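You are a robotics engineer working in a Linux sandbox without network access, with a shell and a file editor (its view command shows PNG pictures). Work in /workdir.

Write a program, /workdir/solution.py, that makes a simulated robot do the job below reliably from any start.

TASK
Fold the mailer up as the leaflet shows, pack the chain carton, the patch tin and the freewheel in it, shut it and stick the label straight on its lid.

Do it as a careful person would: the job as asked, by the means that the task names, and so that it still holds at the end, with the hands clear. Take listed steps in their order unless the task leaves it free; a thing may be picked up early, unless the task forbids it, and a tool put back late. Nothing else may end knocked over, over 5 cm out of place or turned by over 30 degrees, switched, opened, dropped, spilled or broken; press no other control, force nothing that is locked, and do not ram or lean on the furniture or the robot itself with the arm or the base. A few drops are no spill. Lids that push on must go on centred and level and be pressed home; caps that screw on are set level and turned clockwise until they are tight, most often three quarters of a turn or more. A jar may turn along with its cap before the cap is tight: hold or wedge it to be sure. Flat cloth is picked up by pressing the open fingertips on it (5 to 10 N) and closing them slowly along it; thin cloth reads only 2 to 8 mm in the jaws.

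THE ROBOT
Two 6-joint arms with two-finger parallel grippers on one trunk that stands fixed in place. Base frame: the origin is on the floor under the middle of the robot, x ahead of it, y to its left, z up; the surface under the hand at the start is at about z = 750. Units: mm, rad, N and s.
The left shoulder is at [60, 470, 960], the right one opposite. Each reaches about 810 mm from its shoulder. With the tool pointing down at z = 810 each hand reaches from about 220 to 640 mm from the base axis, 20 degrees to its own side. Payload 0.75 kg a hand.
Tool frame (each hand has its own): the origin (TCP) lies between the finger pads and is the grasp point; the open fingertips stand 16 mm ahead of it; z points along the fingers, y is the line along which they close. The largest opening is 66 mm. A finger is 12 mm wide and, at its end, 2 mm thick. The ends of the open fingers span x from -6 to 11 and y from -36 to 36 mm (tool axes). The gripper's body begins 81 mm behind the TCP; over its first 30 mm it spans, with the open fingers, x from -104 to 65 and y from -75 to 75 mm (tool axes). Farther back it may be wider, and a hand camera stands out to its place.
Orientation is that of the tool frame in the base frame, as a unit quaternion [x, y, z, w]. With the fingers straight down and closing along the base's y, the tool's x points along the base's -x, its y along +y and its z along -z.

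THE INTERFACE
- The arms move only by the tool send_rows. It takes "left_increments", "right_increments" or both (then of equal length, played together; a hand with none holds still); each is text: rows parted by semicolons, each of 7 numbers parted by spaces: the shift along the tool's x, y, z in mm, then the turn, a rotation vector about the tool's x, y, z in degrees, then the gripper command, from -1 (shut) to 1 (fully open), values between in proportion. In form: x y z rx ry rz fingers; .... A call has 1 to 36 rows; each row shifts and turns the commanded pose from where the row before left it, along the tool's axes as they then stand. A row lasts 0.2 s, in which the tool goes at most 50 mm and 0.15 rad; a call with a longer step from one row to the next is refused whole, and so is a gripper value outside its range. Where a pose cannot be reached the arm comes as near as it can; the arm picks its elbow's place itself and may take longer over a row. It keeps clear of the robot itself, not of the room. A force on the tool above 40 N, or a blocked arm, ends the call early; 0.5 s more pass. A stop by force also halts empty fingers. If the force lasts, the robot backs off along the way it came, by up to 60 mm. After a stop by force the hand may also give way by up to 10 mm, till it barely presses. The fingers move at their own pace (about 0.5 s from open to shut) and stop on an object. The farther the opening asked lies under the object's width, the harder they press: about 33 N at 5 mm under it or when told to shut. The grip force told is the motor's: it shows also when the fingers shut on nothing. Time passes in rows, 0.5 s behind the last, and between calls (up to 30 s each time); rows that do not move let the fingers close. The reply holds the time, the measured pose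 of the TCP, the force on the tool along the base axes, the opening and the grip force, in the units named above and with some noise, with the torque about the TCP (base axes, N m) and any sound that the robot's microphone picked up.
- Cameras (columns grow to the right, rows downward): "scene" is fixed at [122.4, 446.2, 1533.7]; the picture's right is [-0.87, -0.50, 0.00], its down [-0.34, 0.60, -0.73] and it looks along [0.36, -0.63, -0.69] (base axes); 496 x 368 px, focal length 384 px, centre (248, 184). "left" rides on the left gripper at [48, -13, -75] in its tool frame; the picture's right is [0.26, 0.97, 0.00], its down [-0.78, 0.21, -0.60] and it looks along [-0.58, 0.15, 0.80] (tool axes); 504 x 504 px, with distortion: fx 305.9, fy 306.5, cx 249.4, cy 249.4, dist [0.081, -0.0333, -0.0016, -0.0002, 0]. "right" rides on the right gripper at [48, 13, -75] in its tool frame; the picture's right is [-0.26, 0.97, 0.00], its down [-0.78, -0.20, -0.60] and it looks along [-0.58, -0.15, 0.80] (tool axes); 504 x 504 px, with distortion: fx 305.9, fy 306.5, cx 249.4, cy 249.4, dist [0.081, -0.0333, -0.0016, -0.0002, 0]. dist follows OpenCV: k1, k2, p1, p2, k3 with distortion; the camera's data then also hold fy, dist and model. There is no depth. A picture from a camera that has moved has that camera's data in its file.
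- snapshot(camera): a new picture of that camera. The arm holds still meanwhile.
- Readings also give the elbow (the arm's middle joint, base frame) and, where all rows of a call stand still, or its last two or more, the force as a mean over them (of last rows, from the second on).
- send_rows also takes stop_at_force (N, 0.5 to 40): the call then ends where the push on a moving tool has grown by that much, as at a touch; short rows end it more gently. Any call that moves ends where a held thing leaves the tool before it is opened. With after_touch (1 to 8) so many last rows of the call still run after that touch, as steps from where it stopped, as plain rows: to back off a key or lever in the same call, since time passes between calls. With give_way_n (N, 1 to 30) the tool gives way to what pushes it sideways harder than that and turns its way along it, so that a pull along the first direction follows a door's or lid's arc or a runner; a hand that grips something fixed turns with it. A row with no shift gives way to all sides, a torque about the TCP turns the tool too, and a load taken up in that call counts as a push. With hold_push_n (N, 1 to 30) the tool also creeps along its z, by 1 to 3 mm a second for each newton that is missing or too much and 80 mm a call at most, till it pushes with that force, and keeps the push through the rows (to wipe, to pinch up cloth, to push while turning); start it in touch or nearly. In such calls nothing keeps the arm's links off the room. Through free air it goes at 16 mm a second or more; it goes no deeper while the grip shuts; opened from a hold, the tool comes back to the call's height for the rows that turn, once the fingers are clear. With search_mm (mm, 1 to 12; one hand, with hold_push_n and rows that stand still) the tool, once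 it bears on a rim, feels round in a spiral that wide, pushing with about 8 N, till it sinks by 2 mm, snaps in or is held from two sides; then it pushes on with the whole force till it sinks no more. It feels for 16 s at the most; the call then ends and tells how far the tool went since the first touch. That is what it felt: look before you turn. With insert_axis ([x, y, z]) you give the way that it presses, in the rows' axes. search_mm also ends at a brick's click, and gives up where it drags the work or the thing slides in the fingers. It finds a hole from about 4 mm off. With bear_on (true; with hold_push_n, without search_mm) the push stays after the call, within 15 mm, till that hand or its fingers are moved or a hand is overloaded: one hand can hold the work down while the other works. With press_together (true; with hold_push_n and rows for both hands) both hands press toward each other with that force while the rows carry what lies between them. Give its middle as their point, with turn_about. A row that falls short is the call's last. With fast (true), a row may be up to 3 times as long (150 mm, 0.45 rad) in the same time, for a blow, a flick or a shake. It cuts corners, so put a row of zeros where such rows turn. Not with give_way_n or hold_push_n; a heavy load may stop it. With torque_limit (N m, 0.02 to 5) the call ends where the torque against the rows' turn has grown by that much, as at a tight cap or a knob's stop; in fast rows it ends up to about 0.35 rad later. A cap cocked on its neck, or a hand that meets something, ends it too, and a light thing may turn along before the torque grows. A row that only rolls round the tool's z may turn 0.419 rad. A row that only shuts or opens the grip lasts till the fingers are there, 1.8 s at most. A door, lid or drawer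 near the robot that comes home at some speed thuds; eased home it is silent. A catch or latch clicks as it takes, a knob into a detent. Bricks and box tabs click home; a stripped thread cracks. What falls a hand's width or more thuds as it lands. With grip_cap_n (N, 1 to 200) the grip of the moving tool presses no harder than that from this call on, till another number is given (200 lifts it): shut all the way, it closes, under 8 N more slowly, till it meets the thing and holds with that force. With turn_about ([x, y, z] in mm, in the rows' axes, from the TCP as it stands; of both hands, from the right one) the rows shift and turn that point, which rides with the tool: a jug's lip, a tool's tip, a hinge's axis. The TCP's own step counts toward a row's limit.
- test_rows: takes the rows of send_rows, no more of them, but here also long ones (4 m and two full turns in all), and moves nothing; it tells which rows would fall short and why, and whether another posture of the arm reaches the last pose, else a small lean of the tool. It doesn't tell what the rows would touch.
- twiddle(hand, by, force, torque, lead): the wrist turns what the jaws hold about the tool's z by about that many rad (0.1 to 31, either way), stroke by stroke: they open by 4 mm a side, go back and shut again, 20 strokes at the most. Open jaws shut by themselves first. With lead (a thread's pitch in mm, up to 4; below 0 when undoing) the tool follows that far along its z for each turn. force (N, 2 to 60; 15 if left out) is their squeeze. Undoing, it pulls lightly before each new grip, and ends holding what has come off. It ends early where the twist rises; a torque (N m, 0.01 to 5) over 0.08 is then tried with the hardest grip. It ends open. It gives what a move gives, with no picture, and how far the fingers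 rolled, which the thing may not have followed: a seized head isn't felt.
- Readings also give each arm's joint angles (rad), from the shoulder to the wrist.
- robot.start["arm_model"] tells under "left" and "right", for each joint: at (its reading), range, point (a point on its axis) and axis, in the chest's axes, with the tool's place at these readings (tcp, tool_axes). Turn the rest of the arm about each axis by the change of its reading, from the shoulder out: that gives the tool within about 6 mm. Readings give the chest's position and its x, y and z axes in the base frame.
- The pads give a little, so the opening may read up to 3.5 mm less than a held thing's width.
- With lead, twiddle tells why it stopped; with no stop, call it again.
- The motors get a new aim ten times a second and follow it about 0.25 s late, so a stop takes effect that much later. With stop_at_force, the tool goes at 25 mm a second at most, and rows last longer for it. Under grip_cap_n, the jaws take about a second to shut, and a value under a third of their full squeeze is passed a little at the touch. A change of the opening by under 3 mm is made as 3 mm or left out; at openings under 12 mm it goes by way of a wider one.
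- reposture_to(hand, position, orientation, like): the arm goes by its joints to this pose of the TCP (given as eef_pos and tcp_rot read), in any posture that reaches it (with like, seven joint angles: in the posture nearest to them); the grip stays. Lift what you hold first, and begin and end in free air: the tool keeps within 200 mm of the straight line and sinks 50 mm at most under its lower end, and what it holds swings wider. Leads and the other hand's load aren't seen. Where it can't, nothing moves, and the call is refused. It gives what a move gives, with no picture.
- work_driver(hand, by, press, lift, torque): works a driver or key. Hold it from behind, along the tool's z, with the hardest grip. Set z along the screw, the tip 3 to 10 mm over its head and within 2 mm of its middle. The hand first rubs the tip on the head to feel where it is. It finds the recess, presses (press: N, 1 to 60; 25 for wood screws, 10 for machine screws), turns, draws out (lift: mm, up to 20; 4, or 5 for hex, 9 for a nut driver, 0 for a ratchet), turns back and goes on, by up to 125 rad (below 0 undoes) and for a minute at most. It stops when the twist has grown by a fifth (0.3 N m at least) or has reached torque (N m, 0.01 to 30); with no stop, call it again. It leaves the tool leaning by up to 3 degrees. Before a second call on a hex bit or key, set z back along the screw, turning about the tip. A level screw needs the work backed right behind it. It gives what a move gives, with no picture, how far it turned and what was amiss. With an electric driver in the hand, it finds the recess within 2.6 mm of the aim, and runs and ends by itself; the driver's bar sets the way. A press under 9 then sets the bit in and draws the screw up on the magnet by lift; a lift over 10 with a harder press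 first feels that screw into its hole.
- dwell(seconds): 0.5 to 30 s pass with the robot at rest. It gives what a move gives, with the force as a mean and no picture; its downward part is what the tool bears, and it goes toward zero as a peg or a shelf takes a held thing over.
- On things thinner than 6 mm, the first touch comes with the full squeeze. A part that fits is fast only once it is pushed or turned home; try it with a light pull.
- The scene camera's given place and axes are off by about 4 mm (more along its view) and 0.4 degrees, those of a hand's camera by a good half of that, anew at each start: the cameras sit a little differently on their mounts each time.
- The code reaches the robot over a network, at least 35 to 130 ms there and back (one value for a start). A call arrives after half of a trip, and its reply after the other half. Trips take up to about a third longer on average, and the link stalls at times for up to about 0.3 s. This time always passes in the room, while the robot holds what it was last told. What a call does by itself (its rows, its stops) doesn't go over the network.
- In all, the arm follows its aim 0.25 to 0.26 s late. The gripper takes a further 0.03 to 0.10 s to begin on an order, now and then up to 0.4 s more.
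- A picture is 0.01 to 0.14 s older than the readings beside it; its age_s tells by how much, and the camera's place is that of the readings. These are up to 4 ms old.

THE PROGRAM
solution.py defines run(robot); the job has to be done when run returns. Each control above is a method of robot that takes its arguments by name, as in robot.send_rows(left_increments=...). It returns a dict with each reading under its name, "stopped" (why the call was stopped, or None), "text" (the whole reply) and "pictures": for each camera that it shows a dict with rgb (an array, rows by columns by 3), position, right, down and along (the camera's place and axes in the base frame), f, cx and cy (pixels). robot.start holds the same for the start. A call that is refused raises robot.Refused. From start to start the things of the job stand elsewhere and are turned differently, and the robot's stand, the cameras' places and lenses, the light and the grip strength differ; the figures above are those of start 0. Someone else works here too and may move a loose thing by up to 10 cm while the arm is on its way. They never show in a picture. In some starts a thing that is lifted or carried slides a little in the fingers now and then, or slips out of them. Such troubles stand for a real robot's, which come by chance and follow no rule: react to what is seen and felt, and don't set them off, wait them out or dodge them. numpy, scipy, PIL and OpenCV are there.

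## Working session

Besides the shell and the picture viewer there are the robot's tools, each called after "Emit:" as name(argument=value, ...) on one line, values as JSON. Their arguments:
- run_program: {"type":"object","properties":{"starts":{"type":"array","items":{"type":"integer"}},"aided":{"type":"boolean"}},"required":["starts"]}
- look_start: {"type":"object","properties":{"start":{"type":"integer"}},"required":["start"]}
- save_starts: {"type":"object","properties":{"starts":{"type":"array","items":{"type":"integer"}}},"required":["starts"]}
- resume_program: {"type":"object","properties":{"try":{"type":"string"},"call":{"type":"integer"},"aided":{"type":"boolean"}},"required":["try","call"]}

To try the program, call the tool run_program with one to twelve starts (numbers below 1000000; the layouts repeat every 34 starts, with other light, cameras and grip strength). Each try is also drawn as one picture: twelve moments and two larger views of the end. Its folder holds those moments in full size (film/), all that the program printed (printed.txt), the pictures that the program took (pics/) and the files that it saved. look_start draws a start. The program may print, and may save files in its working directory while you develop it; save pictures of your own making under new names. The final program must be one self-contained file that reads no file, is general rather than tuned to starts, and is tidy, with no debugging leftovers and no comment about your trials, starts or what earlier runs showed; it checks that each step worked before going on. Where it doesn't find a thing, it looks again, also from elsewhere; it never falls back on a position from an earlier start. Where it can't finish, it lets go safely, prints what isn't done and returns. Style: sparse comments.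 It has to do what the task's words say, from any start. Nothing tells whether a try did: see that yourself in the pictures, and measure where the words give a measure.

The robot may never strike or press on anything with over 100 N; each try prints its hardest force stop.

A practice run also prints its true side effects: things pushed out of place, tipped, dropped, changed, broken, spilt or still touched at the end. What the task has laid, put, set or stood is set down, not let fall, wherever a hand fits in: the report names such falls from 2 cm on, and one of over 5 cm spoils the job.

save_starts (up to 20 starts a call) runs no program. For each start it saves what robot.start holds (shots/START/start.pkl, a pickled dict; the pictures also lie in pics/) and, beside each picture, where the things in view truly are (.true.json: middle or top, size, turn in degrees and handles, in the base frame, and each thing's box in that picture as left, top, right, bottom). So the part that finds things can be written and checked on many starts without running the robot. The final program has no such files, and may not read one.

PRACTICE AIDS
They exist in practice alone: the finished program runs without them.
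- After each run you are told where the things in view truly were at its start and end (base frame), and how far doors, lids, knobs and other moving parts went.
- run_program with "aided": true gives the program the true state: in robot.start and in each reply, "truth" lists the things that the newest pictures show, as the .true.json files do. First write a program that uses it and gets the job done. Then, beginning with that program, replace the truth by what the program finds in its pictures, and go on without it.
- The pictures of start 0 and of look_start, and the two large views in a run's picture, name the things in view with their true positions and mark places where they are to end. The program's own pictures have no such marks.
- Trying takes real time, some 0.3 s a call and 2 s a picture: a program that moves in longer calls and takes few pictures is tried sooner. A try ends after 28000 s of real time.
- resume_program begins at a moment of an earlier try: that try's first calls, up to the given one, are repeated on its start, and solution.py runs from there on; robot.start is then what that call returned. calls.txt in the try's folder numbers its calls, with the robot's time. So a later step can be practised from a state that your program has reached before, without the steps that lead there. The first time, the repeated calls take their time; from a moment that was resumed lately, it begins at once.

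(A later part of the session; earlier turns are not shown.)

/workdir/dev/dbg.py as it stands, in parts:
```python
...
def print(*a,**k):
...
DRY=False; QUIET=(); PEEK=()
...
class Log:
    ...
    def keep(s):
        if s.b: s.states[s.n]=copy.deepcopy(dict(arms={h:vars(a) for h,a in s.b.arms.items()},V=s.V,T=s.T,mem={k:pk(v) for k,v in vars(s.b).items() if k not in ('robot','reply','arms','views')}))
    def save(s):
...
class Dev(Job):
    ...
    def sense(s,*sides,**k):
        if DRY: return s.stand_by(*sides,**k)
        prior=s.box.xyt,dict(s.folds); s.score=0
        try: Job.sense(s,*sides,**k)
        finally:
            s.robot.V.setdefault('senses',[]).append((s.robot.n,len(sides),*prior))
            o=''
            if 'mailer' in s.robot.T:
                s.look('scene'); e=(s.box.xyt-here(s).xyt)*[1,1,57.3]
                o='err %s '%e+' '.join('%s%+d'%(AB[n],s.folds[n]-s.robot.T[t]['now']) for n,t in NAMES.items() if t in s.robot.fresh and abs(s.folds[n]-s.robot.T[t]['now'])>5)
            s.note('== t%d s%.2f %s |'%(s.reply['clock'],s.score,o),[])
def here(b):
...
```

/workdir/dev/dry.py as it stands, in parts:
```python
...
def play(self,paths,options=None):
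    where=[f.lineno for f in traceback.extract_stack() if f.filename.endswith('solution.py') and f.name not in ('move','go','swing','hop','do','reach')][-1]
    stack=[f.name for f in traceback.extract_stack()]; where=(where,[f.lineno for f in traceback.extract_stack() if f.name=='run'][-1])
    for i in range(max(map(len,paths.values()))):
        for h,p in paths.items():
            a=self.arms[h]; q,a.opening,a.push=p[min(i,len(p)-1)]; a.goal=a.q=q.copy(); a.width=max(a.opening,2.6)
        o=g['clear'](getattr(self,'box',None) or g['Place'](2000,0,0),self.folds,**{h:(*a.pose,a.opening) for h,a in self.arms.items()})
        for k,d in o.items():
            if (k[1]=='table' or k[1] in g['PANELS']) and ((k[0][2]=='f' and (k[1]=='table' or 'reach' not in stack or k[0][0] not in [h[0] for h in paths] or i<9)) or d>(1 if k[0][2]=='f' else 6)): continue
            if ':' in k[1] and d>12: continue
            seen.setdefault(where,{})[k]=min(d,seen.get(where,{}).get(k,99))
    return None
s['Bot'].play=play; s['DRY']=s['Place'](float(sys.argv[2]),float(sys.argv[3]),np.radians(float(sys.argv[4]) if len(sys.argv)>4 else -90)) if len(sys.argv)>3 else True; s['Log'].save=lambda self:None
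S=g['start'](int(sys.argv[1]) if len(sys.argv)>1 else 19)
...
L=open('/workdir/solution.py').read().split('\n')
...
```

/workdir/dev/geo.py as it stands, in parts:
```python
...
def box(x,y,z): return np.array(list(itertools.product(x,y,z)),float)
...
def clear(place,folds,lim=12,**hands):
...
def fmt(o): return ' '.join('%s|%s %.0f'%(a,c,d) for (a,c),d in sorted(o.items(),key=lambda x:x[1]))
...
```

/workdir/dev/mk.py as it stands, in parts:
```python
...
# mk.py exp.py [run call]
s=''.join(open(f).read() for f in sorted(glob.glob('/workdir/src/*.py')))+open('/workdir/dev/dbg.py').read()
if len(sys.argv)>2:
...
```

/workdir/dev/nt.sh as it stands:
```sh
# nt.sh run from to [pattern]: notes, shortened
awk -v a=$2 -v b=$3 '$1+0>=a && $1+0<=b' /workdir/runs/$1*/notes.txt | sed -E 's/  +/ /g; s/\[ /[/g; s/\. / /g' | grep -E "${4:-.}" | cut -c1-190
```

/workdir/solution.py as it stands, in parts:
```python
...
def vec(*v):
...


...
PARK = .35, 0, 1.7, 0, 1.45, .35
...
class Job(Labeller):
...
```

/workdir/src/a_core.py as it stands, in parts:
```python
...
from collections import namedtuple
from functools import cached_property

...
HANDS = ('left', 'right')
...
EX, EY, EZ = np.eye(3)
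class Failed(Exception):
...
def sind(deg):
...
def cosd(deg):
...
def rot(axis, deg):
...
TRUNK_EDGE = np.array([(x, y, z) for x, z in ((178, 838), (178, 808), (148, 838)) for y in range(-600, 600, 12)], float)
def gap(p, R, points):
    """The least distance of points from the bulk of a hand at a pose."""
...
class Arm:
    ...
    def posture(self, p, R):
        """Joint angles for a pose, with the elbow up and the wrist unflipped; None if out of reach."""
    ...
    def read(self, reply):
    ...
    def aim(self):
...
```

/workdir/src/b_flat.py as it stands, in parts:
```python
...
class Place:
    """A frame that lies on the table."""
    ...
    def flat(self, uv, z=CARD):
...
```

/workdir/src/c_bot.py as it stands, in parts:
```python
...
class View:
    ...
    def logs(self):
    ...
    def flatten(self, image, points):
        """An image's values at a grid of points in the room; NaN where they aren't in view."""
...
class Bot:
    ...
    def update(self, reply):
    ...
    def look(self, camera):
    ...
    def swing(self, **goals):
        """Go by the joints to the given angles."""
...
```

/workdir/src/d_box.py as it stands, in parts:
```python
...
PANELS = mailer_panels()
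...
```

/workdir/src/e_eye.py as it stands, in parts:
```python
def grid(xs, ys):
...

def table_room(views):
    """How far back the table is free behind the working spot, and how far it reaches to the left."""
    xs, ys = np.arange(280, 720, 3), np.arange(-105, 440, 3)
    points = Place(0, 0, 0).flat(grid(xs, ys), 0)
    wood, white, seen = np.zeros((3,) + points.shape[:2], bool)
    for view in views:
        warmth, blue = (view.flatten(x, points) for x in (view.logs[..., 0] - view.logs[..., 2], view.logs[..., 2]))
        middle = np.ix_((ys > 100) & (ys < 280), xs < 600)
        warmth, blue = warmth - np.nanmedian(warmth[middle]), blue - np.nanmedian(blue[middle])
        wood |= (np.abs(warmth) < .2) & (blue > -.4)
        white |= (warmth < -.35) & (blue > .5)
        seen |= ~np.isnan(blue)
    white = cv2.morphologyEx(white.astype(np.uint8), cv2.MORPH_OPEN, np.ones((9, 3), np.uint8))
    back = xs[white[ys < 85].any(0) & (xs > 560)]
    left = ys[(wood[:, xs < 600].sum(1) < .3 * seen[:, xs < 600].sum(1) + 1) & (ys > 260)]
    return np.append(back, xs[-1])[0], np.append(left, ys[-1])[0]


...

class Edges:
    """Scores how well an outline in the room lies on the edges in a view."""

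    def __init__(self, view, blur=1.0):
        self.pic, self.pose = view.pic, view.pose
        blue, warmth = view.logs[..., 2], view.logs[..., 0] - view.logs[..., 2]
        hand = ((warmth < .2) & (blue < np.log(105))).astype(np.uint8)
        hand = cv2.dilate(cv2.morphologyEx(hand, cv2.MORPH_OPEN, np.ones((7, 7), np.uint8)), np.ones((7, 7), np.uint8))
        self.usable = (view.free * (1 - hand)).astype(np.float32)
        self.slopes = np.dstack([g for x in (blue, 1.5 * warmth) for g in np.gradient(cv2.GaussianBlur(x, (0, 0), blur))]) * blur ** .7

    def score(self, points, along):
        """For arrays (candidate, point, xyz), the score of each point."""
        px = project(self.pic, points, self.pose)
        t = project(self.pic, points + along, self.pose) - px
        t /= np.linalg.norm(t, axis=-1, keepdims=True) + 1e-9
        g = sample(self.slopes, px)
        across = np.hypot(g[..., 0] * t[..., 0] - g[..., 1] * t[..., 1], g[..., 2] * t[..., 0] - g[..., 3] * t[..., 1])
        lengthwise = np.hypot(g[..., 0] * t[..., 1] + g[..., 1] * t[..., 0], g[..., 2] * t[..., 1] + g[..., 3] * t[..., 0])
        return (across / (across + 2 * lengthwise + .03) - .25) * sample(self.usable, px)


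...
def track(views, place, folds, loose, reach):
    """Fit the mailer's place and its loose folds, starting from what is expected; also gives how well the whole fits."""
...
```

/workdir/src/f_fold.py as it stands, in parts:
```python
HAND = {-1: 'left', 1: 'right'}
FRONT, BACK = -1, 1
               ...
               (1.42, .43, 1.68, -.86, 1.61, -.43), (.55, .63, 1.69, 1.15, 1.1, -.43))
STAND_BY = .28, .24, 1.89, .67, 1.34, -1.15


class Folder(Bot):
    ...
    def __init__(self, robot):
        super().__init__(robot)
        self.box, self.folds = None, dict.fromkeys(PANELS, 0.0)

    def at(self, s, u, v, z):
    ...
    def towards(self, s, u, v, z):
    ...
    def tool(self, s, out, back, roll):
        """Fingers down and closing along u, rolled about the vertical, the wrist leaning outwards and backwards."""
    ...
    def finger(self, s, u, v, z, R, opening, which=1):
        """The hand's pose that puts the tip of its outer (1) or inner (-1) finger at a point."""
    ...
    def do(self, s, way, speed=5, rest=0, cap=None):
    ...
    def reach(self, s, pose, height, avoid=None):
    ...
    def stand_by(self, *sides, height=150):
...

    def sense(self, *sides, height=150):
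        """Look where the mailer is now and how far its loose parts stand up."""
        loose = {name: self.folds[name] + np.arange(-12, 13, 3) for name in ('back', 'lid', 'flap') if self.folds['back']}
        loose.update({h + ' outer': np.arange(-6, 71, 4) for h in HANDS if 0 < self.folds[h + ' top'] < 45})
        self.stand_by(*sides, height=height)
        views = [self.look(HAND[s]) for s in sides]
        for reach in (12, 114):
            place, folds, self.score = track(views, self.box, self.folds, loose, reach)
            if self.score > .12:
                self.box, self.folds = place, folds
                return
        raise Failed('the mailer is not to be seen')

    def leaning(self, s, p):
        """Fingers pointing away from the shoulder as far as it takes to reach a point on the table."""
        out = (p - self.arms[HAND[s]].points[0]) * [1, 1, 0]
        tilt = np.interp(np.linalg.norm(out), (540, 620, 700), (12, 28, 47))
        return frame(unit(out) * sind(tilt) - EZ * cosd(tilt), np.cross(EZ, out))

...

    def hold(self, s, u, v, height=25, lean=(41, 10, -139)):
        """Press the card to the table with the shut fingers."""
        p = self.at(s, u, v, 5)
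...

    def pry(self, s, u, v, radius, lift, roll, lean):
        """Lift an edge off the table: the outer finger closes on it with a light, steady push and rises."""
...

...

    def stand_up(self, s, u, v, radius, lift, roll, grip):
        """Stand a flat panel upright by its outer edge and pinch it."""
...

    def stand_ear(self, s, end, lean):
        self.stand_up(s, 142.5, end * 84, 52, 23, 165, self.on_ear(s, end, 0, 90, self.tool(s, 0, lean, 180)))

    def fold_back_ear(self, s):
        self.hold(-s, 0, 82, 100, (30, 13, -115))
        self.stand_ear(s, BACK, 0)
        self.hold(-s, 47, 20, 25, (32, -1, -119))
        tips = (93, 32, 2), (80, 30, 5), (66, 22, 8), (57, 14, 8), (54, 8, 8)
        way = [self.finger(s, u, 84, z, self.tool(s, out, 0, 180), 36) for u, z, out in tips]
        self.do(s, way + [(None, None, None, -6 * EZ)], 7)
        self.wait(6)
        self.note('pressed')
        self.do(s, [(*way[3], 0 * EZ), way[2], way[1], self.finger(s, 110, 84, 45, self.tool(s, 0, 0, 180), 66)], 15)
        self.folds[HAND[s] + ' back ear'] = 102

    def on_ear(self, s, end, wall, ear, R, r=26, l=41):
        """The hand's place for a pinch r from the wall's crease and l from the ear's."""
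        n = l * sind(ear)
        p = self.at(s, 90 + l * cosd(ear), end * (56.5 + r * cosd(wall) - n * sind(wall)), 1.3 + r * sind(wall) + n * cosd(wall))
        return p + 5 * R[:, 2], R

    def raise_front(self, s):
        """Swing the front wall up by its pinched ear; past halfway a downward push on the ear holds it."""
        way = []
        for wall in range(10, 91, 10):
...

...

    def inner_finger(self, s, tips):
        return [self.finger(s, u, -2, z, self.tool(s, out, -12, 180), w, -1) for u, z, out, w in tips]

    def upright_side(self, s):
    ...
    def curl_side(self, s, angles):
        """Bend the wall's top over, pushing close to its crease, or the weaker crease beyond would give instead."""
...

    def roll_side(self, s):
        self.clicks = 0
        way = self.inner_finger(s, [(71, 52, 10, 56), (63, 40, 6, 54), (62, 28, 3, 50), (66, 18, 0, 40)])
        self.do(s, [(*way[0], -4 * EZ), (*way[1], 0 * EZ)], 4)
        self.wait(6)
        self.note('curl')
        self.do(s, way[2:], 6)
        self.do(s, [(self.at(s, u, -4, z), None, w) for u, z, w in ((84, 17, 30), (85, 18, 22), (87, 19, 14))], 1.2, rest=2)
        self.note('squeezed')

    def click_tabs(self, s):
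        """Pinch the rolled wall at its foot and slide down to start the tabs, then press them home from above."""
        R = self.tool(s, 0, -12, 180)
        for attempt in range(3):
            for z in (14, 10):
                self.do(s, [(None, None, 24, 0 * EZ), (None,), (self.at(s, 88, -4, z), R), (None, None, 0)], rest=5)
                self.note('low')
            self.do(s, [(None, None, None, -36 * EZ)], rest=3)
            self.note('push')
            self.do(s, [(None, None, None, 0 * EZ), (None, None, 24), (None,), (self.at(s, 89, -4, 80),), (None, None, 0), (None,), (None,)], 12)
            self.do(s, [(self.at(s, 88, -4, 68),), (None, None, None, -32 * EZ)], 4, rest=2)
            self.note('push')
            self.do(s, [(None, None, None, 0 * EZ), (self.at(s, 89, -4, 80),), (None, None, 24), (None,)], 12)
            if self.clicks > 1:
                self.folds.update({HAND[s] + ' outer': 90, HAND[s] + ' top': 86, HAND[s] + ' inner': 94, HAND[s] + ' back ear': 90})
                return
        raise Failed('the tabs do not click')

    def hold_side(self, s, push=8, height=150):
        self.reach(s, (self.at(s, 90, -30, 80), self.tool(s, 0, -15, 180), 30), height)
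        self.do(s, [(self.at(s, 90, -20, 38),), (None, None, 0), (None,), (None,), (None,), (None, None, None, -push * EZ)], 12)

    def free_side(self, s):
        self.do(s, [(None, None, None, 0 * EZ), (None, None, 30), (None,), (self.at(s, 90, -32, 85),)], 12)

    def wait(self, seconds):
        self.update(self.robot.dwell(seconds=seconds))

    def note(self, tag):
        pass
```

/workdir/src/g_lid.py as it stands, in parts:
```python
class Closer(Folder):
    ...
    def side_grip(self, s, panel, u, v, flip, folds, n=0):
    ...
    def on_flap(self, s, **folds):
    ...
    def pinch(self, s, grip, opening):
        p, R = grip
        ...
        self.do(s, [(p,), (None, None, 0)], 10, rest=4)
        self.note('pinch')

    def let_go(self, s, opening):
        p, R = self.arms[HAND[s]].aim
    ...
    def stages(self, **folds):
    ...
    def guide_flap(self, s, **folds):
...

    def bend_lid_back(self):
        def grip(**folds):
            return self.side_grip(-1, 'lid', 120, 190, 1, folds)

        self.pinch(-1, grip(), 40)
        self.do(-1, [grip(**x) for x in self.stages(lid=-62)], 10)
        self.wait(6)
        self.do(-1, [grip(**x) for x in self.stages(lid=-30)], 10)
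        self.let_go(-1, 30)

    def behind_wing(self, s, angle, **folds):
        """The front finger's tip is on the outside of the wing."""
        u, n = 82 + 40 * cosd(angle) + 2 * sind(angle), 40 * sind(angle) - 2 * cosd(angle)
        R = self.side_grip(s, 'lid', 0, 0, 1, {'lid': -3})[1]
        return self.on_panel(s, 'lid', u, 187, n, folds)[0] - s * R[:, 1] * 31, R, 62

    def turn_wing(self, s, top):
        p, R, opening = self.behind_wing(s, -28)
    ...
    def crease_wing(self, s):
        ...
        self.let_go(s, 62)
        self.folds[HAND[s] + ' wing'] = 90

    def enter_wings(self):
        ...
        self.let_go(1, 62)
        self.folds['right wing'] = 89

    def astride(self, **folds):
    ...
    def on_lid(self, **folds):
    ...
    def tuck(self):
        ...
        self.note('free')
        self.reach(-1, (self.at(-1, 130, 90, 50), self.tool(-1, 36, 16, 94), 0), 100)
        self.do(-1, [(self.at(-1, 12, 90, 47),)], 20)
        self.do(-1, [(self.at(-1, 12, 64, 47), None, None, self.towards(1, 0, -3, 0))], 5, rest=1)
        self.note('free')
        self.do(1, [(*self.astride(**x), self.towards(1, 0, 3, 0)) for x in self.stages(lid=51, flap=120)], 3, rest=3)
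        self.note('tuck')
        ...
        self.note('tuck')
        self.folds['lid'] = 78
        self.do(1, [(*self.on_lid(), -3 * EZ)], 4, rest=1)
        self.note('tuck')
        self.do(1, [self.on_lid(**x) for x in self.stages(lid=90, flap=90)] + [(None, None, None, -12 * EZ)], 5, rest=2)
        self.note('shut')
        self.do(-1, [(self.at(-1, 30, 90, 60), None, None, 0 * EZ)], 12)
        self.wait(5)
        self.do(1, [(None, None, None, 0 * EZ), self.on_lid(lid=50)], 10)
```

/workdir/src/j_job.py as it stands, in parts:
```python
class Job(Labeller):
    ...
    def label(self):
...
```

View /workdir/tmp/m.png

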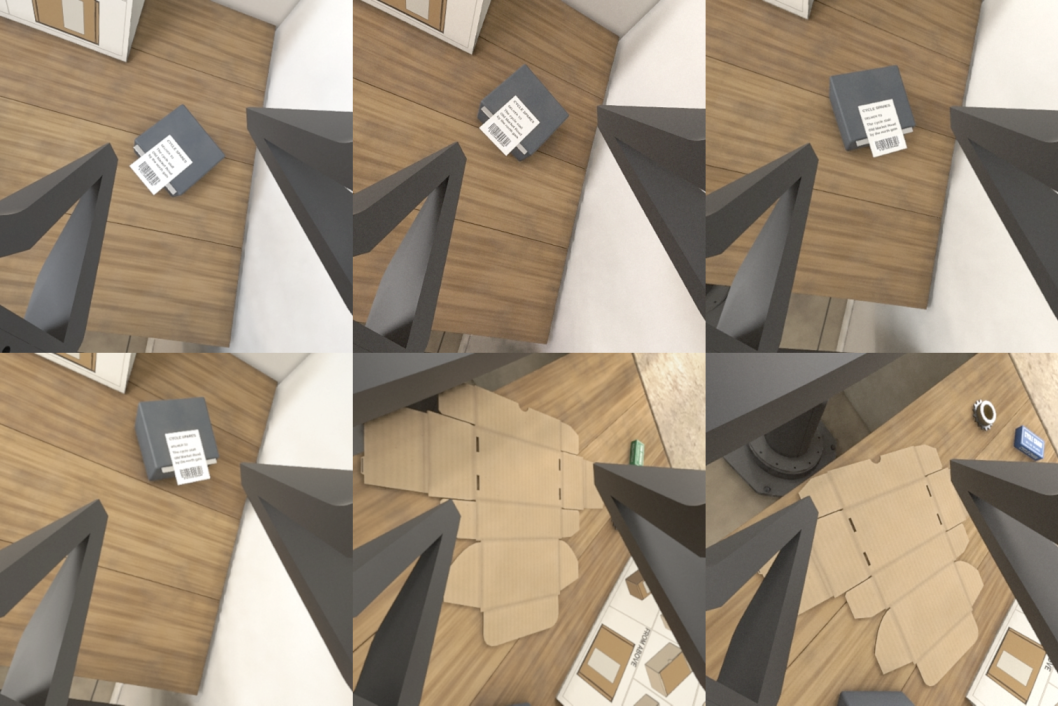

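```bash
cd /workdir && cp -r src src_096 && python - <<'E'
import re
def sub(f,a,b,n=1):
    s=open(f).read(); assert s.count(a)>=1,(f,a); assert n==0 or s.count(a)==n,(f,a,s.count(a)); open(f,'w').write(s.replace(a,b))
def between(f,a,b,new):
    s=open(f).read(); i=s.index(a); j=s.index(b,i) if b else len(s); open(f,'w').write(s[:i]+new+s[j:])
sub('src/a_core.py','from functools import','from contextlib import suppress\nfrom functools import')
# ---- eye
between('src/e_eye.py','def table_room(','class Edges','''def table_top(views, xs, ys, middle):
    """Where on a grid the views show wood, white paper, and anything at all. The rows in the middle are mostly wood."""
    points = Place(0, 0, 0).flat(grid(xs, ys), 0)
    wood, white, seen = np.zeros((3,) + points.shape[:2], bool)
    for view in views:
        warmth, blue = (view.flatten(x, points) for x in (view.logs[..., 0] - view.logs[..., 2], view.logs[..., 2]))
        known = ~np.isnan(blue) & middle[:, None] & (xs < 600)
        if known.sum() > 200:
            warmth, blue = warmth - np.median(warmth[known]), blue - np.median(blue[known])
            wood |= (np.abs(warmth) < .2) & (blue > -.4)
            white |= (warmth < -.35) & (blue > .5)
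            seen |= ~np.isnan(blue)
    return wood[:, xs < 600].sum(1) < .25 * seen[:, xs < 600].sum(1) + 1, white


def room_back_and_left(views):
    """How far back the table is free behind the working spot, and how far it reaches to the left."""
    xs, ys = np.arange(280, 720, 3), np.arange(-105, 440, 3)
    beyond, white = table_top(views, xs, ys, (ys > 100) & (ys < 280))
    white = cv2.morphologyEx(white.astype(np.uint8), cv2.MORPH_OPEN, np.ones((9, 3), np.uint8))
    return np.append(xs[white[ys < 85].any(0) & (xs > 560)], xs[-1])[0], np.append(ys[beyond & (ys > 260)], ys[-1])[0]


def room_right(view, label):
    """Where the table ends to the right of the label; a wall may stand there."""
    xs, ys = np.arange(220, 720, 3), label.origin[1] + np.arange(90, -300, -3)
    beyond = table_top([view], xs, ys, ys > label.origin[1] - 60)[0]
    return np.append(ys[beyond & (ys < label.origin[1] - 60)], ys[-1])[0]


FOLD_RANGES = {'front': (0, 104), 'back': (0, 100), 'lid': (-51, 94), 'flap': (-15, 121), 'ear': (-45, 130),
               'outer': (0, 91), 'top': (0, 100), 'inner': (0, 100), 'wing': (-15, 130)}


''')
sub('src/e_eye.py','"""Where on a grid the views show wood, white paper, and anything at all. The rows in the middle are mostly wood."""','"""The rows of a grid that show next to no wood, and the points that show white. The middle rows are mostly wood."""')
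# ---- fold
f='src/f_fold.py'
sub(f,"STAND_BY = .28, .24, 1.89, .67, 1.34, -1.15\n","STAND_BY, SECOND_VIEW = (.28, .24, 1.89, .67, 1.34, -1.15), (.59, -.12, 1.96, .72, 1.21, 0)\n")
between(f,'    def sense(','    def leaning(','''    def sense(self, *sides, height=150, loose=()):
        """Look where the mailer is and how far its loose parts stand up. What is unexpected gets a look from elsewhere."""
        loose = [*loose] + [name for name, is_loose in (
            ('back', self.folds['back'] and not self.rolled[1]), ('lid', self.folds['back']),
            ('flap', self.folds['back'] and self.folds['lid'] < 80)) if is_loose]
        self.stand_by(*sides, height=height)
        views = [self.look(HAND[s]) for s in sides]
        place, folds, score = track(views, self.box, self.folds, loose, 12)
        if score < .14 or any(abs(folds[name] - self.folds[name]) > 15 for name in loose):
            self.swing(**{HAND[s]: [SECOND_VIEW] for s in sides})
            views += [self.look(HAND[s]) for s in sides]
            self.swing(**{HAND[s]: [STAND_BY] for s in sides})
            place, folds, score = track(views, self.box, self.folds, loose, 12)
        if score < .14:
            place, folds, score = max((place, folds, score), track(views, self.box, self.folds, loose, 114), key=lambda fit: fit[2])
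        self.score, self.views = score, len(views)
        if score < .09:
            raise Failed('the mailer is not to be seen')
        self.box, self.folds = place, folds

    def check(self, name, least, *sides, height=150, also=()):
        self.sense(*sides, height=height, loose=(name, *also))
        if self.folds[name] < least:
            raise Failed('the %s has sprung back' % name)

    def check_pinch(self, s):
        if not 1.2 < self.arms[HAND[s]].width < 14:
            raise Failed('the card is not between the fingers')

''')
between(f,'    def hold(','    def pry(','''    def hold(self, s, u, v, lean):
        """Press the card to the table with the shut fingers."""
        p, arm = self.at(s, u, v, 5), self.arms[HAND[s]]
        distance = np.linalg.norm(arm.aim[0] - p)
        if distance > 8 or not arm.push.any():
            self.reach(s, (p + 12 * EZ, self.tool(s, *lean), 0), 25 if distance < 90 else 150 if self.folds['right outer'] else 110)
            self.do(s, [(p,), (None, None, None, -15 * EZ)], 8)

''')
sub(f,"self.box, self.folds = None, dict.fromkeys(PANELS, 0.0)","self.box, self.folds, self.rolled = None, dict.fromkeys(PANELS, 0.0), {1: False, -1: False}")
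between(f,'    def stand_ear(','    def on_ear(','''    def stand_ear(self, s, end, lean):
        R = self.tool(s, 0, lean, 180)
        grip, ear = self.on_ear(s, end, 0, 90, R), self.folds[HAND[s] + (' back ear' if end == BACK else ' front ear')]
        if ear < 55:
            return self.stand_up(s, 142.5, end * 84, 52, 23, 165, grip)
        p = self.on_ear(s, end, 0, ear, R)[0]
        self.reach(s, (p + 45 * EZ, R, 50), 90)
        self.do(s, [(p,), (*grip, 0)], 8, rest=4)
        self.check_pinch(s)

    def fold_back_ear(self, s):
        self.hold(-s, 0, 82, (30, 13, -115))
        self.stand_ear(s, BACK, 0)
        self.hold(-s, 47, 20, (32, -1, -119))
        tips = (93, 32, 2), (80, 30, 5), (66, 22, 8), (57, 14, 8), (54, 8, 8)
        way = [self.finger(s, u, 84, z, self.tool(s, out, 0, 180), 36) for u, z, out in tips]
        self.do(s, way + [(None, None, None, -6 * EZ)], 7)
        self.wait(6)
        self.note('pressed')
        self.do(s, [(*way[3], 0 * EZ), way[2], way[1], self.finger(s, 110, 84, 45, self.tool(s, 0, 0, 180), 66)], 15)
        self.folds[HAND[s] + ' back ear'] = 102
        self.check(HAND[s] + ' back ear', 82, 1, -1, height=100)

''')
between(f,'    def raise_front(','    def inner_finger(','''    def raise_front(self):
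        """Swing the front wall up by its pinched ear, which a downward push holds past halfway, and open the ear again."""
        self.hold(1, 20, -76, (35, 12, -112))
        self.stand_ear(-1, FRONT, -20)
        self.hold(1, 30, -25, (35, 10, -125))
        way = []
        for wall in range(10, 91, 10):
            R = self.tool(-1, 0, np.interp(wall, (0, 45, 60, 90), (-20, 25, 25, 0)), 180)
            up, inwards = np.interp(wall, (10, 25, 40, 60, 90), (2, 1, -2, -8, -10)), np.interp(wall, (10, 40, 60, 90), (1, 4, 3, 0))
            way.append((*self.on_ear(-1, FRONT, wall, 90, R), 0, self.towards(-1, 0, inwards, up)))
        self.do(-1, way, 5)
        self.note('raise')
        self.do(-1, [(*self.on_ear(-1, FRONT, 90, ear, self.tool(-1, 0, 0, ear + 90)), 0, -9 * max(sind(ear), 0) * EZ)
                     for ear in range(75, -46, -15)], 8)
        self.wait(2)
        self.do(-1, [(None, None, 50)], rest=2)
        self.folds.update({'front': 50, 'left front ear': -8})
        self.check('front', 33, 1, -1, height=120, also=['left front ear'])

    def overfold_front(self):
        """Card springs back, so the wall is held well past upright for a while."""
        def pose(wall, off=0):
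            lean = np.interp(wall, (60, 90), (26, 12))
            if wall < 90:
                v, z = -63 * cosd(wall) - np.interp(wall, (55, 90), (22, 3)), 63 * sind(wall) - 26
            else:
                v, z = -43 * cosd(wall) - 3 * sind(wall), 1.3 + 43 * sind(wall) - 3 * cosd(wall)
            return self.at(-1, -9, v - 56.5 - off, z), self.tool(-1, 31, lean, -89), 0

        self.hold(1, 32, 24, (25, 8, -112))
        start = np.clip(self.folds['front'], 44, 70)
        self.reach(-1, pose(start, 14), 100)
        self.do(-1, [(*pose(a), self.towards(-1, 0, sind(a), cosd(a)) * a / 30) for a in np.linspace(start, 156, 9)], 6)
        self.wait(15)
        self.note('over')
        self.do(-1, [(*pose(a), 0 * EZ) for a in np.linspace(156, 70, 6)[1:]], 10)
        self.folds.update({'front': 90, 'left front ear': -12, 'right front ear': -24})
        self.check('front', 80, 1, -1, height=120, also=['left front ear', 'right front ear'])

    def fold_front_ear(self, s):
        name = HAND[s] + ' front ear'
        self.hold(-s, 66, 23, (31, 7, -82))
        poses = [self.on_ear(s, FRONT, 89, ear, self.tool(s, 0, 0, max(ear, -12) - 90), 38, 38) for ear in np.linspace(self.folds[name], 163, 12)]
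        self.reach(s, (*poses[0], 46), 90)
        self.do(s, [(None, None, 0)], rest=4)
        self.check_pinch(s)
        self.do(s, poses[1:], 8)
        self.wait(10)
        self.note('ear over')
        self.do(s, [self.on_ear(s, FRONT, 89, ear, self.tool(s, 0, 0, ear - 90), 38, 38) for ear in (148, 133, 118, 104)] + [(None, None, 36)], 12, rest=1)
        self.folds[name] = 92
        self.check(name, 72, 1, -1, height=120, also=['front', HAND[-s] + ' front ear'])

    def about_back(self, pose, angle):
        crease, Q = self.at(1, 0, 56.5, 1.3), rot(self.box.R[:, 0], angle)
        return crease + Q @ (pose[0] - crease), Q @ pose[1]

    def raise_back(self):
        """Turn the back wall up by its left ear. The wrist has room for some 45 degrees at a time, so it takes new grips.
        Gives the pose that holds the wall firmly upright."""
        wall = min(self.folds['back'], 85)
        for i, (ear, r) in enumerate(((76, 39), (76, 37), (88, 33))[np.searchsorted((12, 22), wall):]):
            R = rot(self.towards(-1, 0, -1, 0), 90 - ear) @ self.tool(-1, 0, min(15 + wall, 60), 180)
            p, R = grip = self.about_back((self.on_ear(-1, BACK, 0, ear, R, r, 39)[0], R), wall)
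            p, turn = p + self.towards(-1, -1, 0, 0) * 39 * sind(self.folds['left back ear'] - ear) / 2, min(47, 87 - wall)
            if not i:
                self.reach(-1, (p - 25 * R[:, 2], R, 44), 80 + wall)
            self.do(-1, [(p, R, 44, 0 * EZ), (*grip, 0)], 8, rest=4)
            self.note('pinched')
            self.check_pinch(-1)
            self.do(-1, [(*self.about_back(grip, a), 0, -3 * EZ) for a in np.linspace(0, turn, 7)[1:]], 5, rest=1)
            self.note('turned')
            if ear < 80:
                self.wait(8)
                self.do(-1, [(*self.about_back(grip, 35), 0, 0 * EZ), (None, None, 44)], 8, rest=2)
                wall = self.folds['back'] = (wall + 34) / 2
                self.folds['left back ear'] = 84
                self.note('free')
        R = self.about_back(grip, min(turn, np.interp(self.box.origin[0], (325, 350), (34, 47))))[1]
        self.do(-1, [(self.about_back(grip, 91 - wall)[0], R, None, -16 * EZ)], 4, rest=2)
        self.note('stop')
        firm = (*self.arms['left'].aim, None, -18 * EZ)
        self.do(-1, [(*self.about_back(self.arms['left'].pose, -5), None, -8 * EZ)], rest=2)
        self.folds['back'] = 86
        self.note('eased')
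        return firm

    def lift_side(self, s):
        """Kink a side so that its edge stays off the table, then get a finger under it and swing it up."""
        def tip(angle, r, out, back=0):
            return self.finger(s, 93.3 + r * cosd(angle), -15, r * sind(angle), self.tool(s, out, back, 0), 58)

        if self.rolled[-s]:
            self.steady_by_side(-s)
        else:
            self.hold(-s, 66, 23, (31, 7, -82))
        self.reach(s, tip(5, 139, 8.5), 80 + 2 * self.folds[HAND[s] + ' outer'])
        self.pry(s, 224.3, -15, 66, 38, 0, 0)
        self.do(s, [(*tip(15, 136, 10), 0 * EZ), tip(6, 138, 24), tip(0, 134, 28)], 7, cap=200)
        self.note('side')
        way = [tip(*x) for x in ((0, 123, 28), (10, 122, 30), (25, 120, 32), (45, 112, 32), (52, 85, 32, -5),
                                 (60, 60, 30, -12), (80, 58, 22, -21), (99, 58, 16, -24))]
        self.do(s, way, 5)
        self.note('side')
        self.wait(4)
        self.do(s, way[-2:-5:-1] + [tip(42, 145, 34), (self.at(s, 195, -20, 150), None, 66)], 12)
        self.folds.update({HAND[s] + ' outer': 48, HAND[s] + ' top': 3, HAND[s] + ' inner': 5})
        self.check(HAND[s] + ' outer', 34, *[s] if self.rolled[-s] else [s, -s])

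''')
between(f,'    def roll_side(','    def wait(','''    def roll_side(self, s):
        way = self.inner_finger(s, [(71, 52, 10, 56), (63, 40, 6, 54), (62, 28, 3, 50), (66, 18, 0, 40)])
        self.do(s, [(*way[0], -4 * EZ), (*way[1], 0 * EZ)], 4)
        self.wait(6)
        self.note('curl')
        self.do(s, way[2:], 6)
        self.do(s, [(self.at(s, u, -4, z), None, w) for u, z, w in ((84, 17, 30), (85, 18, 22), (87, 19, 14))], 1.2, rest=2)
        self.note('squeezed')

    def shove(self, s, force):
        """A firm push down, which may well end in a stop by force."""
        with suppress(Failed):
            self.do(s, [(None, None, None, -force * EZ)], rest=3)
        self.note('push')

    def click_tabs(self, s):
        """Pinch the rolled wall at its foot and slide down to start the tabs, then press them home from above."""
        R = self.tool(s, 0, -12, 180)
        for force in (33, 36, 38):
            for z in (14, 10):
                self.do(s, [(None, None, 24, 0 * EZ), (None,), (self.at(s, 88, -4, z), R), (None, None, 0)], rest=5)
                self.note('low')
            self.shove(s, force)
            self.do(s, [(None, None, None, 0 * EZ), (None, None, 24), (None,), (self.at(s, 89, -4, 80),), (None, None, 0), (None,), (None,)], 12)
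            self.do(s, [(self.at(s, 88, -4, 68),)], 4)
            self.shove(s, force - 2)
            self.do(s, [(None, None, None, 0 * EZ), (self.at(s, 89, -4, 80),), (None, None, 24), (None,)], 12)
            if self.clicks > 1:
                self.rolled[s] = True
                self.folds.update({'front': 90, 'back': 90, HAND[s] + ' outer': 90, HAND[s] + ' top': 86, HAND[s] + ' inner': 94,
                                   HAND[s] + ' front ear': 90, HAND[s] + ' back ear': 90})
                return
        raise Failed('the tabs do not click')

    def hold_side(self, s, height=150):
        self.reach(s, (self.at(s, 90, -30, 80), self.tool(s, 0, -15, 180), 30), height)
        self.do(s, [(self.at(s, 90, -20, 38),), (None, None, 0), (None,), (None,), (None,), (None, None, None, -8 * EZ)], 12)
        self.check_pinch(s)

    def steady_by_side(self, s):
        if self.arms[HAND[s]].opening:
            self.hold_side(s)
            self.sense(-s)

    def free_side(self, s):
        self.do(s, [(None, None, None, 0 * EZ), (None, None, 30), (None,), (self.at(s, 90, -32, 85),)], 12)

    def roll_right_side(self):
        """The back wall has to be held up till the rolled side locks its ear."""
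        if self.rolled[1]:
            return
        held = self.folds['back'] < 50
        if held:
            self.hold(1, 45, 4, (15, -15, 177))
        firm = self.raise_back()
        if held:
            self.do(1, [(None, None, None, 0 * EZ), (self.at(1, 52, -4, 50),), (self.at(1, 100, -20, 135),)], 15)
        self.check('back', 72, 1, also=['right outer'])
        self.upright_side(1)
        self.do(-1, [firm], rest=2)
        self.curl_side(1, (-12, 15, 35, 55))
        self.do(-1, [(*self.about_back(firm, -2), None, -12 * EZ)], rest=1)
        self.curl_side(1, (75, 95))
        self.roll_side(1)
        self.click_tabs(1)
        self.hold_side(1, 80)
        self.do(-1, [(None, None, None, 0 * EZ), (None, None, 30)], rest=3)
        p, R = self.arms['left'].aim
        self.do(-1, [(p - 50 * R[:, 2],), (self.at(-1, 130, -25, 100),)], 15)
        self.sense(-1)

    def roll_left_side(self):
        if self.rolled[-1]:
            return
        self.steady_by_side(1)
        self.upright_side(-1)
        self.curl_side(-1, (-12, 15, 35, 55, 75, 95))
        self.roll_side(-1)
        self.click_tabs(-1)
        self.sense(-1)

''')
# ---- lid
f='src/g_lid.py'
sub(f,"""        self.note('pinch')
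""","""        self.note('pinch')
        self.check_pinch(s)
""")
between(f,'    def bend_lid_back(','    def behind_wing(','''    def bend_lid_back(self):
        """Make room over the tray for packing."""
        def grip(**folds):
            return self.side_grip(-1, 'lid', 120, 190, 1, folds)

        self.steady_by_side(1)
        self.pinch(-1, grip(), 40)
        self.do(-1, [grip(**x) for x in self.stages(lid=-62)], 10)
        self.wait(6)
        self.do(-1, [grip(**x) for x in self.stages(lid=-30)], 10)
        self.let_go(-1, 30)
        self.free_side(1)
        self.sense(1, -1)
        if self.folds['lid'] > -12:
            raise Failed('the lid has sprung back')

''')
sub(f,"""        self.folds[HAND[s] + ' wing'] = 90
""","""        self.folds[HAND[s] + ' wing'] = 96
        self.check(HAND[s] + ' wing', 78, s)
""")
sub(f,"""        self.folds['right wing'] = 89
""","""        self.folds.update({'left wing': 89, 'right wing': 89})
        self.check('right wing', 68, 1)
""")
between(f,"        self.folds['lid'] = 78\n",None,'''        self.folds['lid'] = 78
        self.do(1, [(*self.on_lid(), -3 * EZ)], 4, rest=1)
        self.note('tuck')

    def back_stop(self):
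        """The left fingers stand behind the box, so that pushing on the flap doesn't slide it away."""
        self.reach(-1, (self.at(-1, 130, 90, 50), self.tool(-1, 36, 16, 94), 0), 100)
        self.do(-1, [(self.at(-1, 12, 90, 47),)], 20)
        self.do(-1, [(self.at(-1, 12, 64, 47), None, None, self.towards(1, 0, -3, 0))], 5, rest=1)
        self.note('free')

    def shut(self):
        if self.folds['lid'] < 72:
            self.pinch(1, self.on_flap(1), 40)
            self.guide_flap(1, lid=8, flap=50)
            self.sense(-1)
            self.crease_wing(-1)
            self.pinch(-1, self.on_flap(-1), 24)
            self.let_go(1, 24)
            self.sense(1)
            self.enter_wings()
            self.tuck()
        else:
            self.back_stop()
            p, R, opening = self.on_lid(lid=self.folds['lid'] - 12)
            self.reach(1, (p, R, opening), 150)
        self.do(1, [self.on_lid(**x) for x in self.stages(lid=90, flap=90)] + [(None, None, None, -12 * EZ)], 5, rest=2)
        self.note('shut')
        self.do(-1, [(self.at(-1, 30, 90, 60), None, None, 0 * EZ)], 12)
        self.wait(5)
        self.do(1, [(None, None, None, 0 * EZ), self.on_lid(lid=50)], 10)
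        self.check('lid', 85, 1, -1, also=['left wing', 'right wing'])
        if min(self.folds[h + ' wing'] for h in HANDS) < 50:
            raise Failed('a wing of the lid sticks out')
''')
sub(f,"""        self.reach(-1, (self.at(-1, 130, 90, 50), self.tool(-1, 36, 16, 94), 0), 100)
        self.do(-1, [(self.at(-1, 12, 90, 47),)], 20)
        self.do(-1, [(self.at(-1, 12, 64, 47), None, None, self.towards(1, 0, -3, 0))], 5, rest=1)
        self.note('free')
        self.do(1, [(*self.astride""","""        self.back_stop()
        self.do(1, [(*self.astride""")
E
grep -n "def tuck" -A 22 src/g_lid.py | head -30; cat dev/lib.py
```

```text
96:    def tuck(self):
97-        self.guide_flap(-1, lid=50, flap=98)
98-        p, R, opening = self.astride(flap=92)
99-        self.reach(1, (p - 50 * R[:, 2], R, 66), 200)
100-        self.do(1, [(p,), (None, None, opening)], 8, rest=2)
101-        self.note('astride')
102-        self.let_go(-1, 9)
103-        self.note('free')
104-        self.back_stop()
105-        self.do(1, [(*self.astride(**x), self.towards(1, 0, 3, 0)) for x in self.stages(lid=51, flap=120)], 3, rest=3)
106-        self.note('tuck')
107-        self.do(1, [self.astride(**x) for x in self.stages(lid=68)], 4, rest=1)
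108-        self.note('tuck')
109-        self.folds['lid'] = 78
110-        self.do(1, [(*self.on_lid(), -3 * EZ)], 4, rest=1)
111-        self.note('tuck')
112-
113-    def back_stop(self):
114-        """The left fingers stand behind the box, so that pushing on the flap doesn't slide it away."""
115-        self.reach(-1, (self.at(-1, 130, 90, 50), self.tool(-1, 36, 16, 94), 0), 100)
116-        self.do(-1, [(self.at(-1, 12, 90, 47),)], 20)
117-        self.do(-1, [(self.at(-1, 12, 64, 47), None, None, self.towards(1, 0, -3, 0))], 5, rest=1)
118-        self.note('free')
import pickle,glob,sys
src=''.join(open(f).read() for f in sorted(glob.glob('/workdir/src/*.py')))
exec(compile(src,'src','exec'))
np.set_printoptions(suppress=True, precision=2, linewidth=220)
def start(s): return pickle.load(open(f'/workdir/shots/{s}/start.pkl','rb'))
```

```bash
cd /workdir && cat > dev/ed.py <<'E'
def sub(f,a,b,n=1):
    s=open(f).read(); assert s.count(a)>=1,(f,a); assert n==0 or s.count(a)==n,(f,a,s.count(a)); open(f,'w').write(s.replace(a,b))
def between(f,a,b,new):
    s=open(f).read(); i=s.index(a); j=s.index(b,i) if b else len(s); open(f,'w').write(s[:i]+new+s[j:])
E
cat > dev/e52.py <<'E'
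@guarded
def run(b,robot,V):
    b.box=DRY; b.arms['left'].goal=vec(*PARK); b.arms['right'].goal=vec(*PARK)
    def t(f,*a):
        try: f(*a)
        except Failed as e:
            import traceback; print('FAILED',f.__name__,a,e,[f.name for f in traceback.extract_tb(e.__traceback__)][2:4])
            for h,arm in b.arms.items(): arm.goal=vec(*STAND_BY); arm.opening=66; arm.push=0*EZ
    t(b.fold_back_ear,1)
    t(b.fold_back_ear,-1)
    t(b.raise_front)
    t(b.overfold_front)
    t(b.fold_front_ear,-1)
    t(b.fold_front_ear,1)
    t(b.lift_side,1)
    t(b.roll_right_side)
    t(b.lift_side,-1)
    t(b.roll_left_side)
    t(b.bend_lid_back)
    t(b.shut)
E
python - <<'E'
exec(open('dev/ed.py').read())
sub('dev/dbg.py',"        if DRY: return s.stand_by(*sides,**k)\n","""        if DRY:
            s.stand_by(*sides,height=k.get('height',150)); s.swing(**{HAND[x]:[SECOND_VIEW,STAND_BY] for x in sides}); return
""")
sub('dev/dbg.py',"prior=s.box.xyt,dict(s.folds); s.score=0","prior=s.box.xyt,dict(s.folds); s.score=0; s.views=0")
sub('dev/dbg.py',"try: Job.sense(s,*sides,**k)","try: return Job.sense(s,*sides,**k)")
sub('dev/dbg.py',"append((s.robot.n,len(sides),*prior))","append((s.robot.n,s.views,*prior))")
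sub('dev/dbg.py',"'== t%d s%.2f %s |'%(s.reply['clock'],s.score,o)","'== t%d v%d s%.2f %s |'%(s.reply['clock'],s.views,s.score,o)")
sub('dev/dbg.py',"if k not in ('robot','reply','arms','views')","if k not in ('robot','reply','arms')")
sub('dev/dry.py',"if f.filename.endswith('solution.py') and f.name not in ('move','go','swing','hop','do','reach')","if f.filename.endswith('solution.py') and f.name not in ('move','go','swing','hop','do','reach','sense','stand_by','check')")
sub('dev/dry.py',"    return None\n","        RP.append((where[1],*self.arms['right'].pose,self.arms['right'].opening))\n    return None\n")
sub('dev/dry.py',"seen={}\n","seen={}; RP=[]\n")
open('dev/dry.py','a').write("""
import pickle; pickle.dump([(L[w-1].strip(),*r) for w,*r in RP],open('/workdir/tmp/rp.pkl','wb'))
""")
E
python dev/mk.py dev/e52.py && time python dev/dry.py 19 352 -25
```

```text
DRY t(b.fold_back_ear,1) | self.reach(s, (p + 12 * EZ, self.t -> l:cam|r:rail 9 l:f+|r:rail 11
DRY t(b.fold_back_ear,-1) | self.reach(s, (p + 12 * EZ, self.t -> l:rail|r:cam 10
DRY t(b.overfold_front) | self.reach(-1, pose(start, 14), 10 -> l:f-|front -9
DRY t(b.overfold_front) | self.do(-1, [(*pose(a), self.towar -> l:cam|r:rail 12
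DRY t(b.roll_right_side) | self.do(s, [(p,), (None, None, Non -> r:rail|right inner 4
DRY t(b.roll_right_side) | self.do(-1, [(*self.about_back(gri -> r:rail|right inner 4 l:rail|r:rail 11
DRY t(b.shut) | self.do(s, [(*self.side_grip(s, 'l -> l:rail|left wing -1
real	0m10.816s
user	0m10.643s
sys	0m0.139s
```

```bash
cd /workdir && cat > tmp/t17.py <<'E'
exec(open('/workdir/dev/geo.py').read())
class R0: start=start(19)
b=Job(R0)
for x0 in (352,325):
  b.box=Place(x0,-25,-np.pi/2)
  for lean,off,out in ((12,30,31),(20,36,31),(26,36,31),(26,44,31),(20,40,20),(26,48,20),(20,44,12)):
    wall=50; v,z=-63*cosd(wall)-off,63*sind(wall)-26
    p,R=b.at(-1,-9,v-56.5,z),b.tool(-1,out,lean,-89)
    print(x0,lean,off,out,'trunk %.0f'%gap(p,R,TRUNK_EDGE),fmt(clear(b.box,{'front':50},left=(p,R,0))), b.arms['left'].posture(p,R))
E
python tmp/t17.py; grep -h "overfold\|FAILED" runs/096_start5/notes.txt | tail -2;  sh dev/nt.sh 096_start5 120 175 | tail -8
```

```text
352 12 30 31 trunk 9 l:rail|slab -11 l:f-|front -1 [1.08 0.65 1.71 0.89 0.56 1.92]
352 20 36 31 trunk 16 l:f-|front -4 l:d405|left front ear 6 [1.04 0.7  1.65 0.95 0.72 1.88]
352 26 36 31 trunk 23 l:f-|front -9 l:d405|left front ear 3 [1.01 0.74 1.59 0.98 0.84 1.87]
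352 26 44 31 trunk 20 l:f-|front -5 l:d405|left front ear 1 [1.02 0.73 1.61 0.99 0.83 1.86]
352 20 40 20 trunk 27 l:f-|front 4 [1.08 0.73 1.49 0.64 0.87 2.23]
352 26 48 20 trunk 29 l:f-|front 4 [1.06 0.77 1.45 0.71 0.96 2.18]
352 20 44 12 trunk 32 l:f-|front 10 [1.11 0.78 1.35 0.48 1.02 2.41]
325 12 30 31 trunk 3 l:f-|front -1 [1.14 0.62 1.76 0.93 0.52 1.92]
325 20 36 31 trunk 7 l:f-|front -4 l:d405|left front ear 6 [1.09 0.67 1.71 1.   0.67 1.87]
325 26 36 31 trunk 11 l:rail|slab -20 l:f-|front -9 l:d405|left front ear 3 [1.06 0.71 1.66 1.03 0.79 1.85]
325 26 44 31 trunk 8 l:f-|front -5 l:d405|left front ear 1 [1.07 0.7  1.68 1.04 0.78 1.84]
325 20 40 20 trunk 18 l:f-|front 4 [1.13 0.7  1.55 0.66 0.82 2.24]
325 26 48 20 trunk 18 l:f+|slab -0 l:f-|slab 2 l:f-|front 4 [1.11 0.74 1.52 0.74 0.91 2.19]
325 20 44 12 trunk 23 l:f+|slab 2 l:f-|front 10 [1.16 0.75 1.42 0.49 0.97 2.43]
FAILED 172 stopped in row 2 (left hand): the force on the tool passed its limit at 47 N (the readings are from after the stop); the commanded pose is now the measured one ['fold_ends', 'fold_front_ear', 'do']
143 pried l [-117.2 -76.5 22.8] e[-7.8 0 -4.4] F[-16 -2 -2] w51 [347 -28 752 y-90 t0] LFE22 RBE102 
146 closed l [-121.1 -74.5 3.1] e[-6.3 2 0 ] F[-21 -7 16] w50 [347 -28 752 y-90 t0] LFE5 RBE102 
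147 pried l [-109.6 -74.2 33.1] e[0.8 2.3 1.7] F[4 4 -4] w34 [347 -28 752 y-91 t0] LFE49 RBE102 
148 stood l [-92.2 -78.8 32.6] e[-2.2 2 -5.1] F[-9 0 -4] w2 [346 -27 752 y-90 t0] LFE89 RBE102 
152 raise l [-90.3 -17.1 32.4] e[-0.3 -1.6 10.1] F[0 0 15] w2 [354 -31 751 y-94 t0] FW64 LFE89 RBE102 
161 == t422 s0.17 err [0 -1.5 -0.3] | [347 -29 751 y-89 t0] FW50 LBE102 RBE102 
164 over l [6.5 -13.2 36.4] e[-2.5 5.2 14.9] F[-5 -3 7] w0 [347 -29 751 y-89 t0] FW142 LBE102 LFE-18 RBE102 RFE-14 
168 == t458 s0.13 err [1 -1.5 -0.3] F+20 | [347 -29 751 y-89 t0] FW68 LBE102 RBE102 
```

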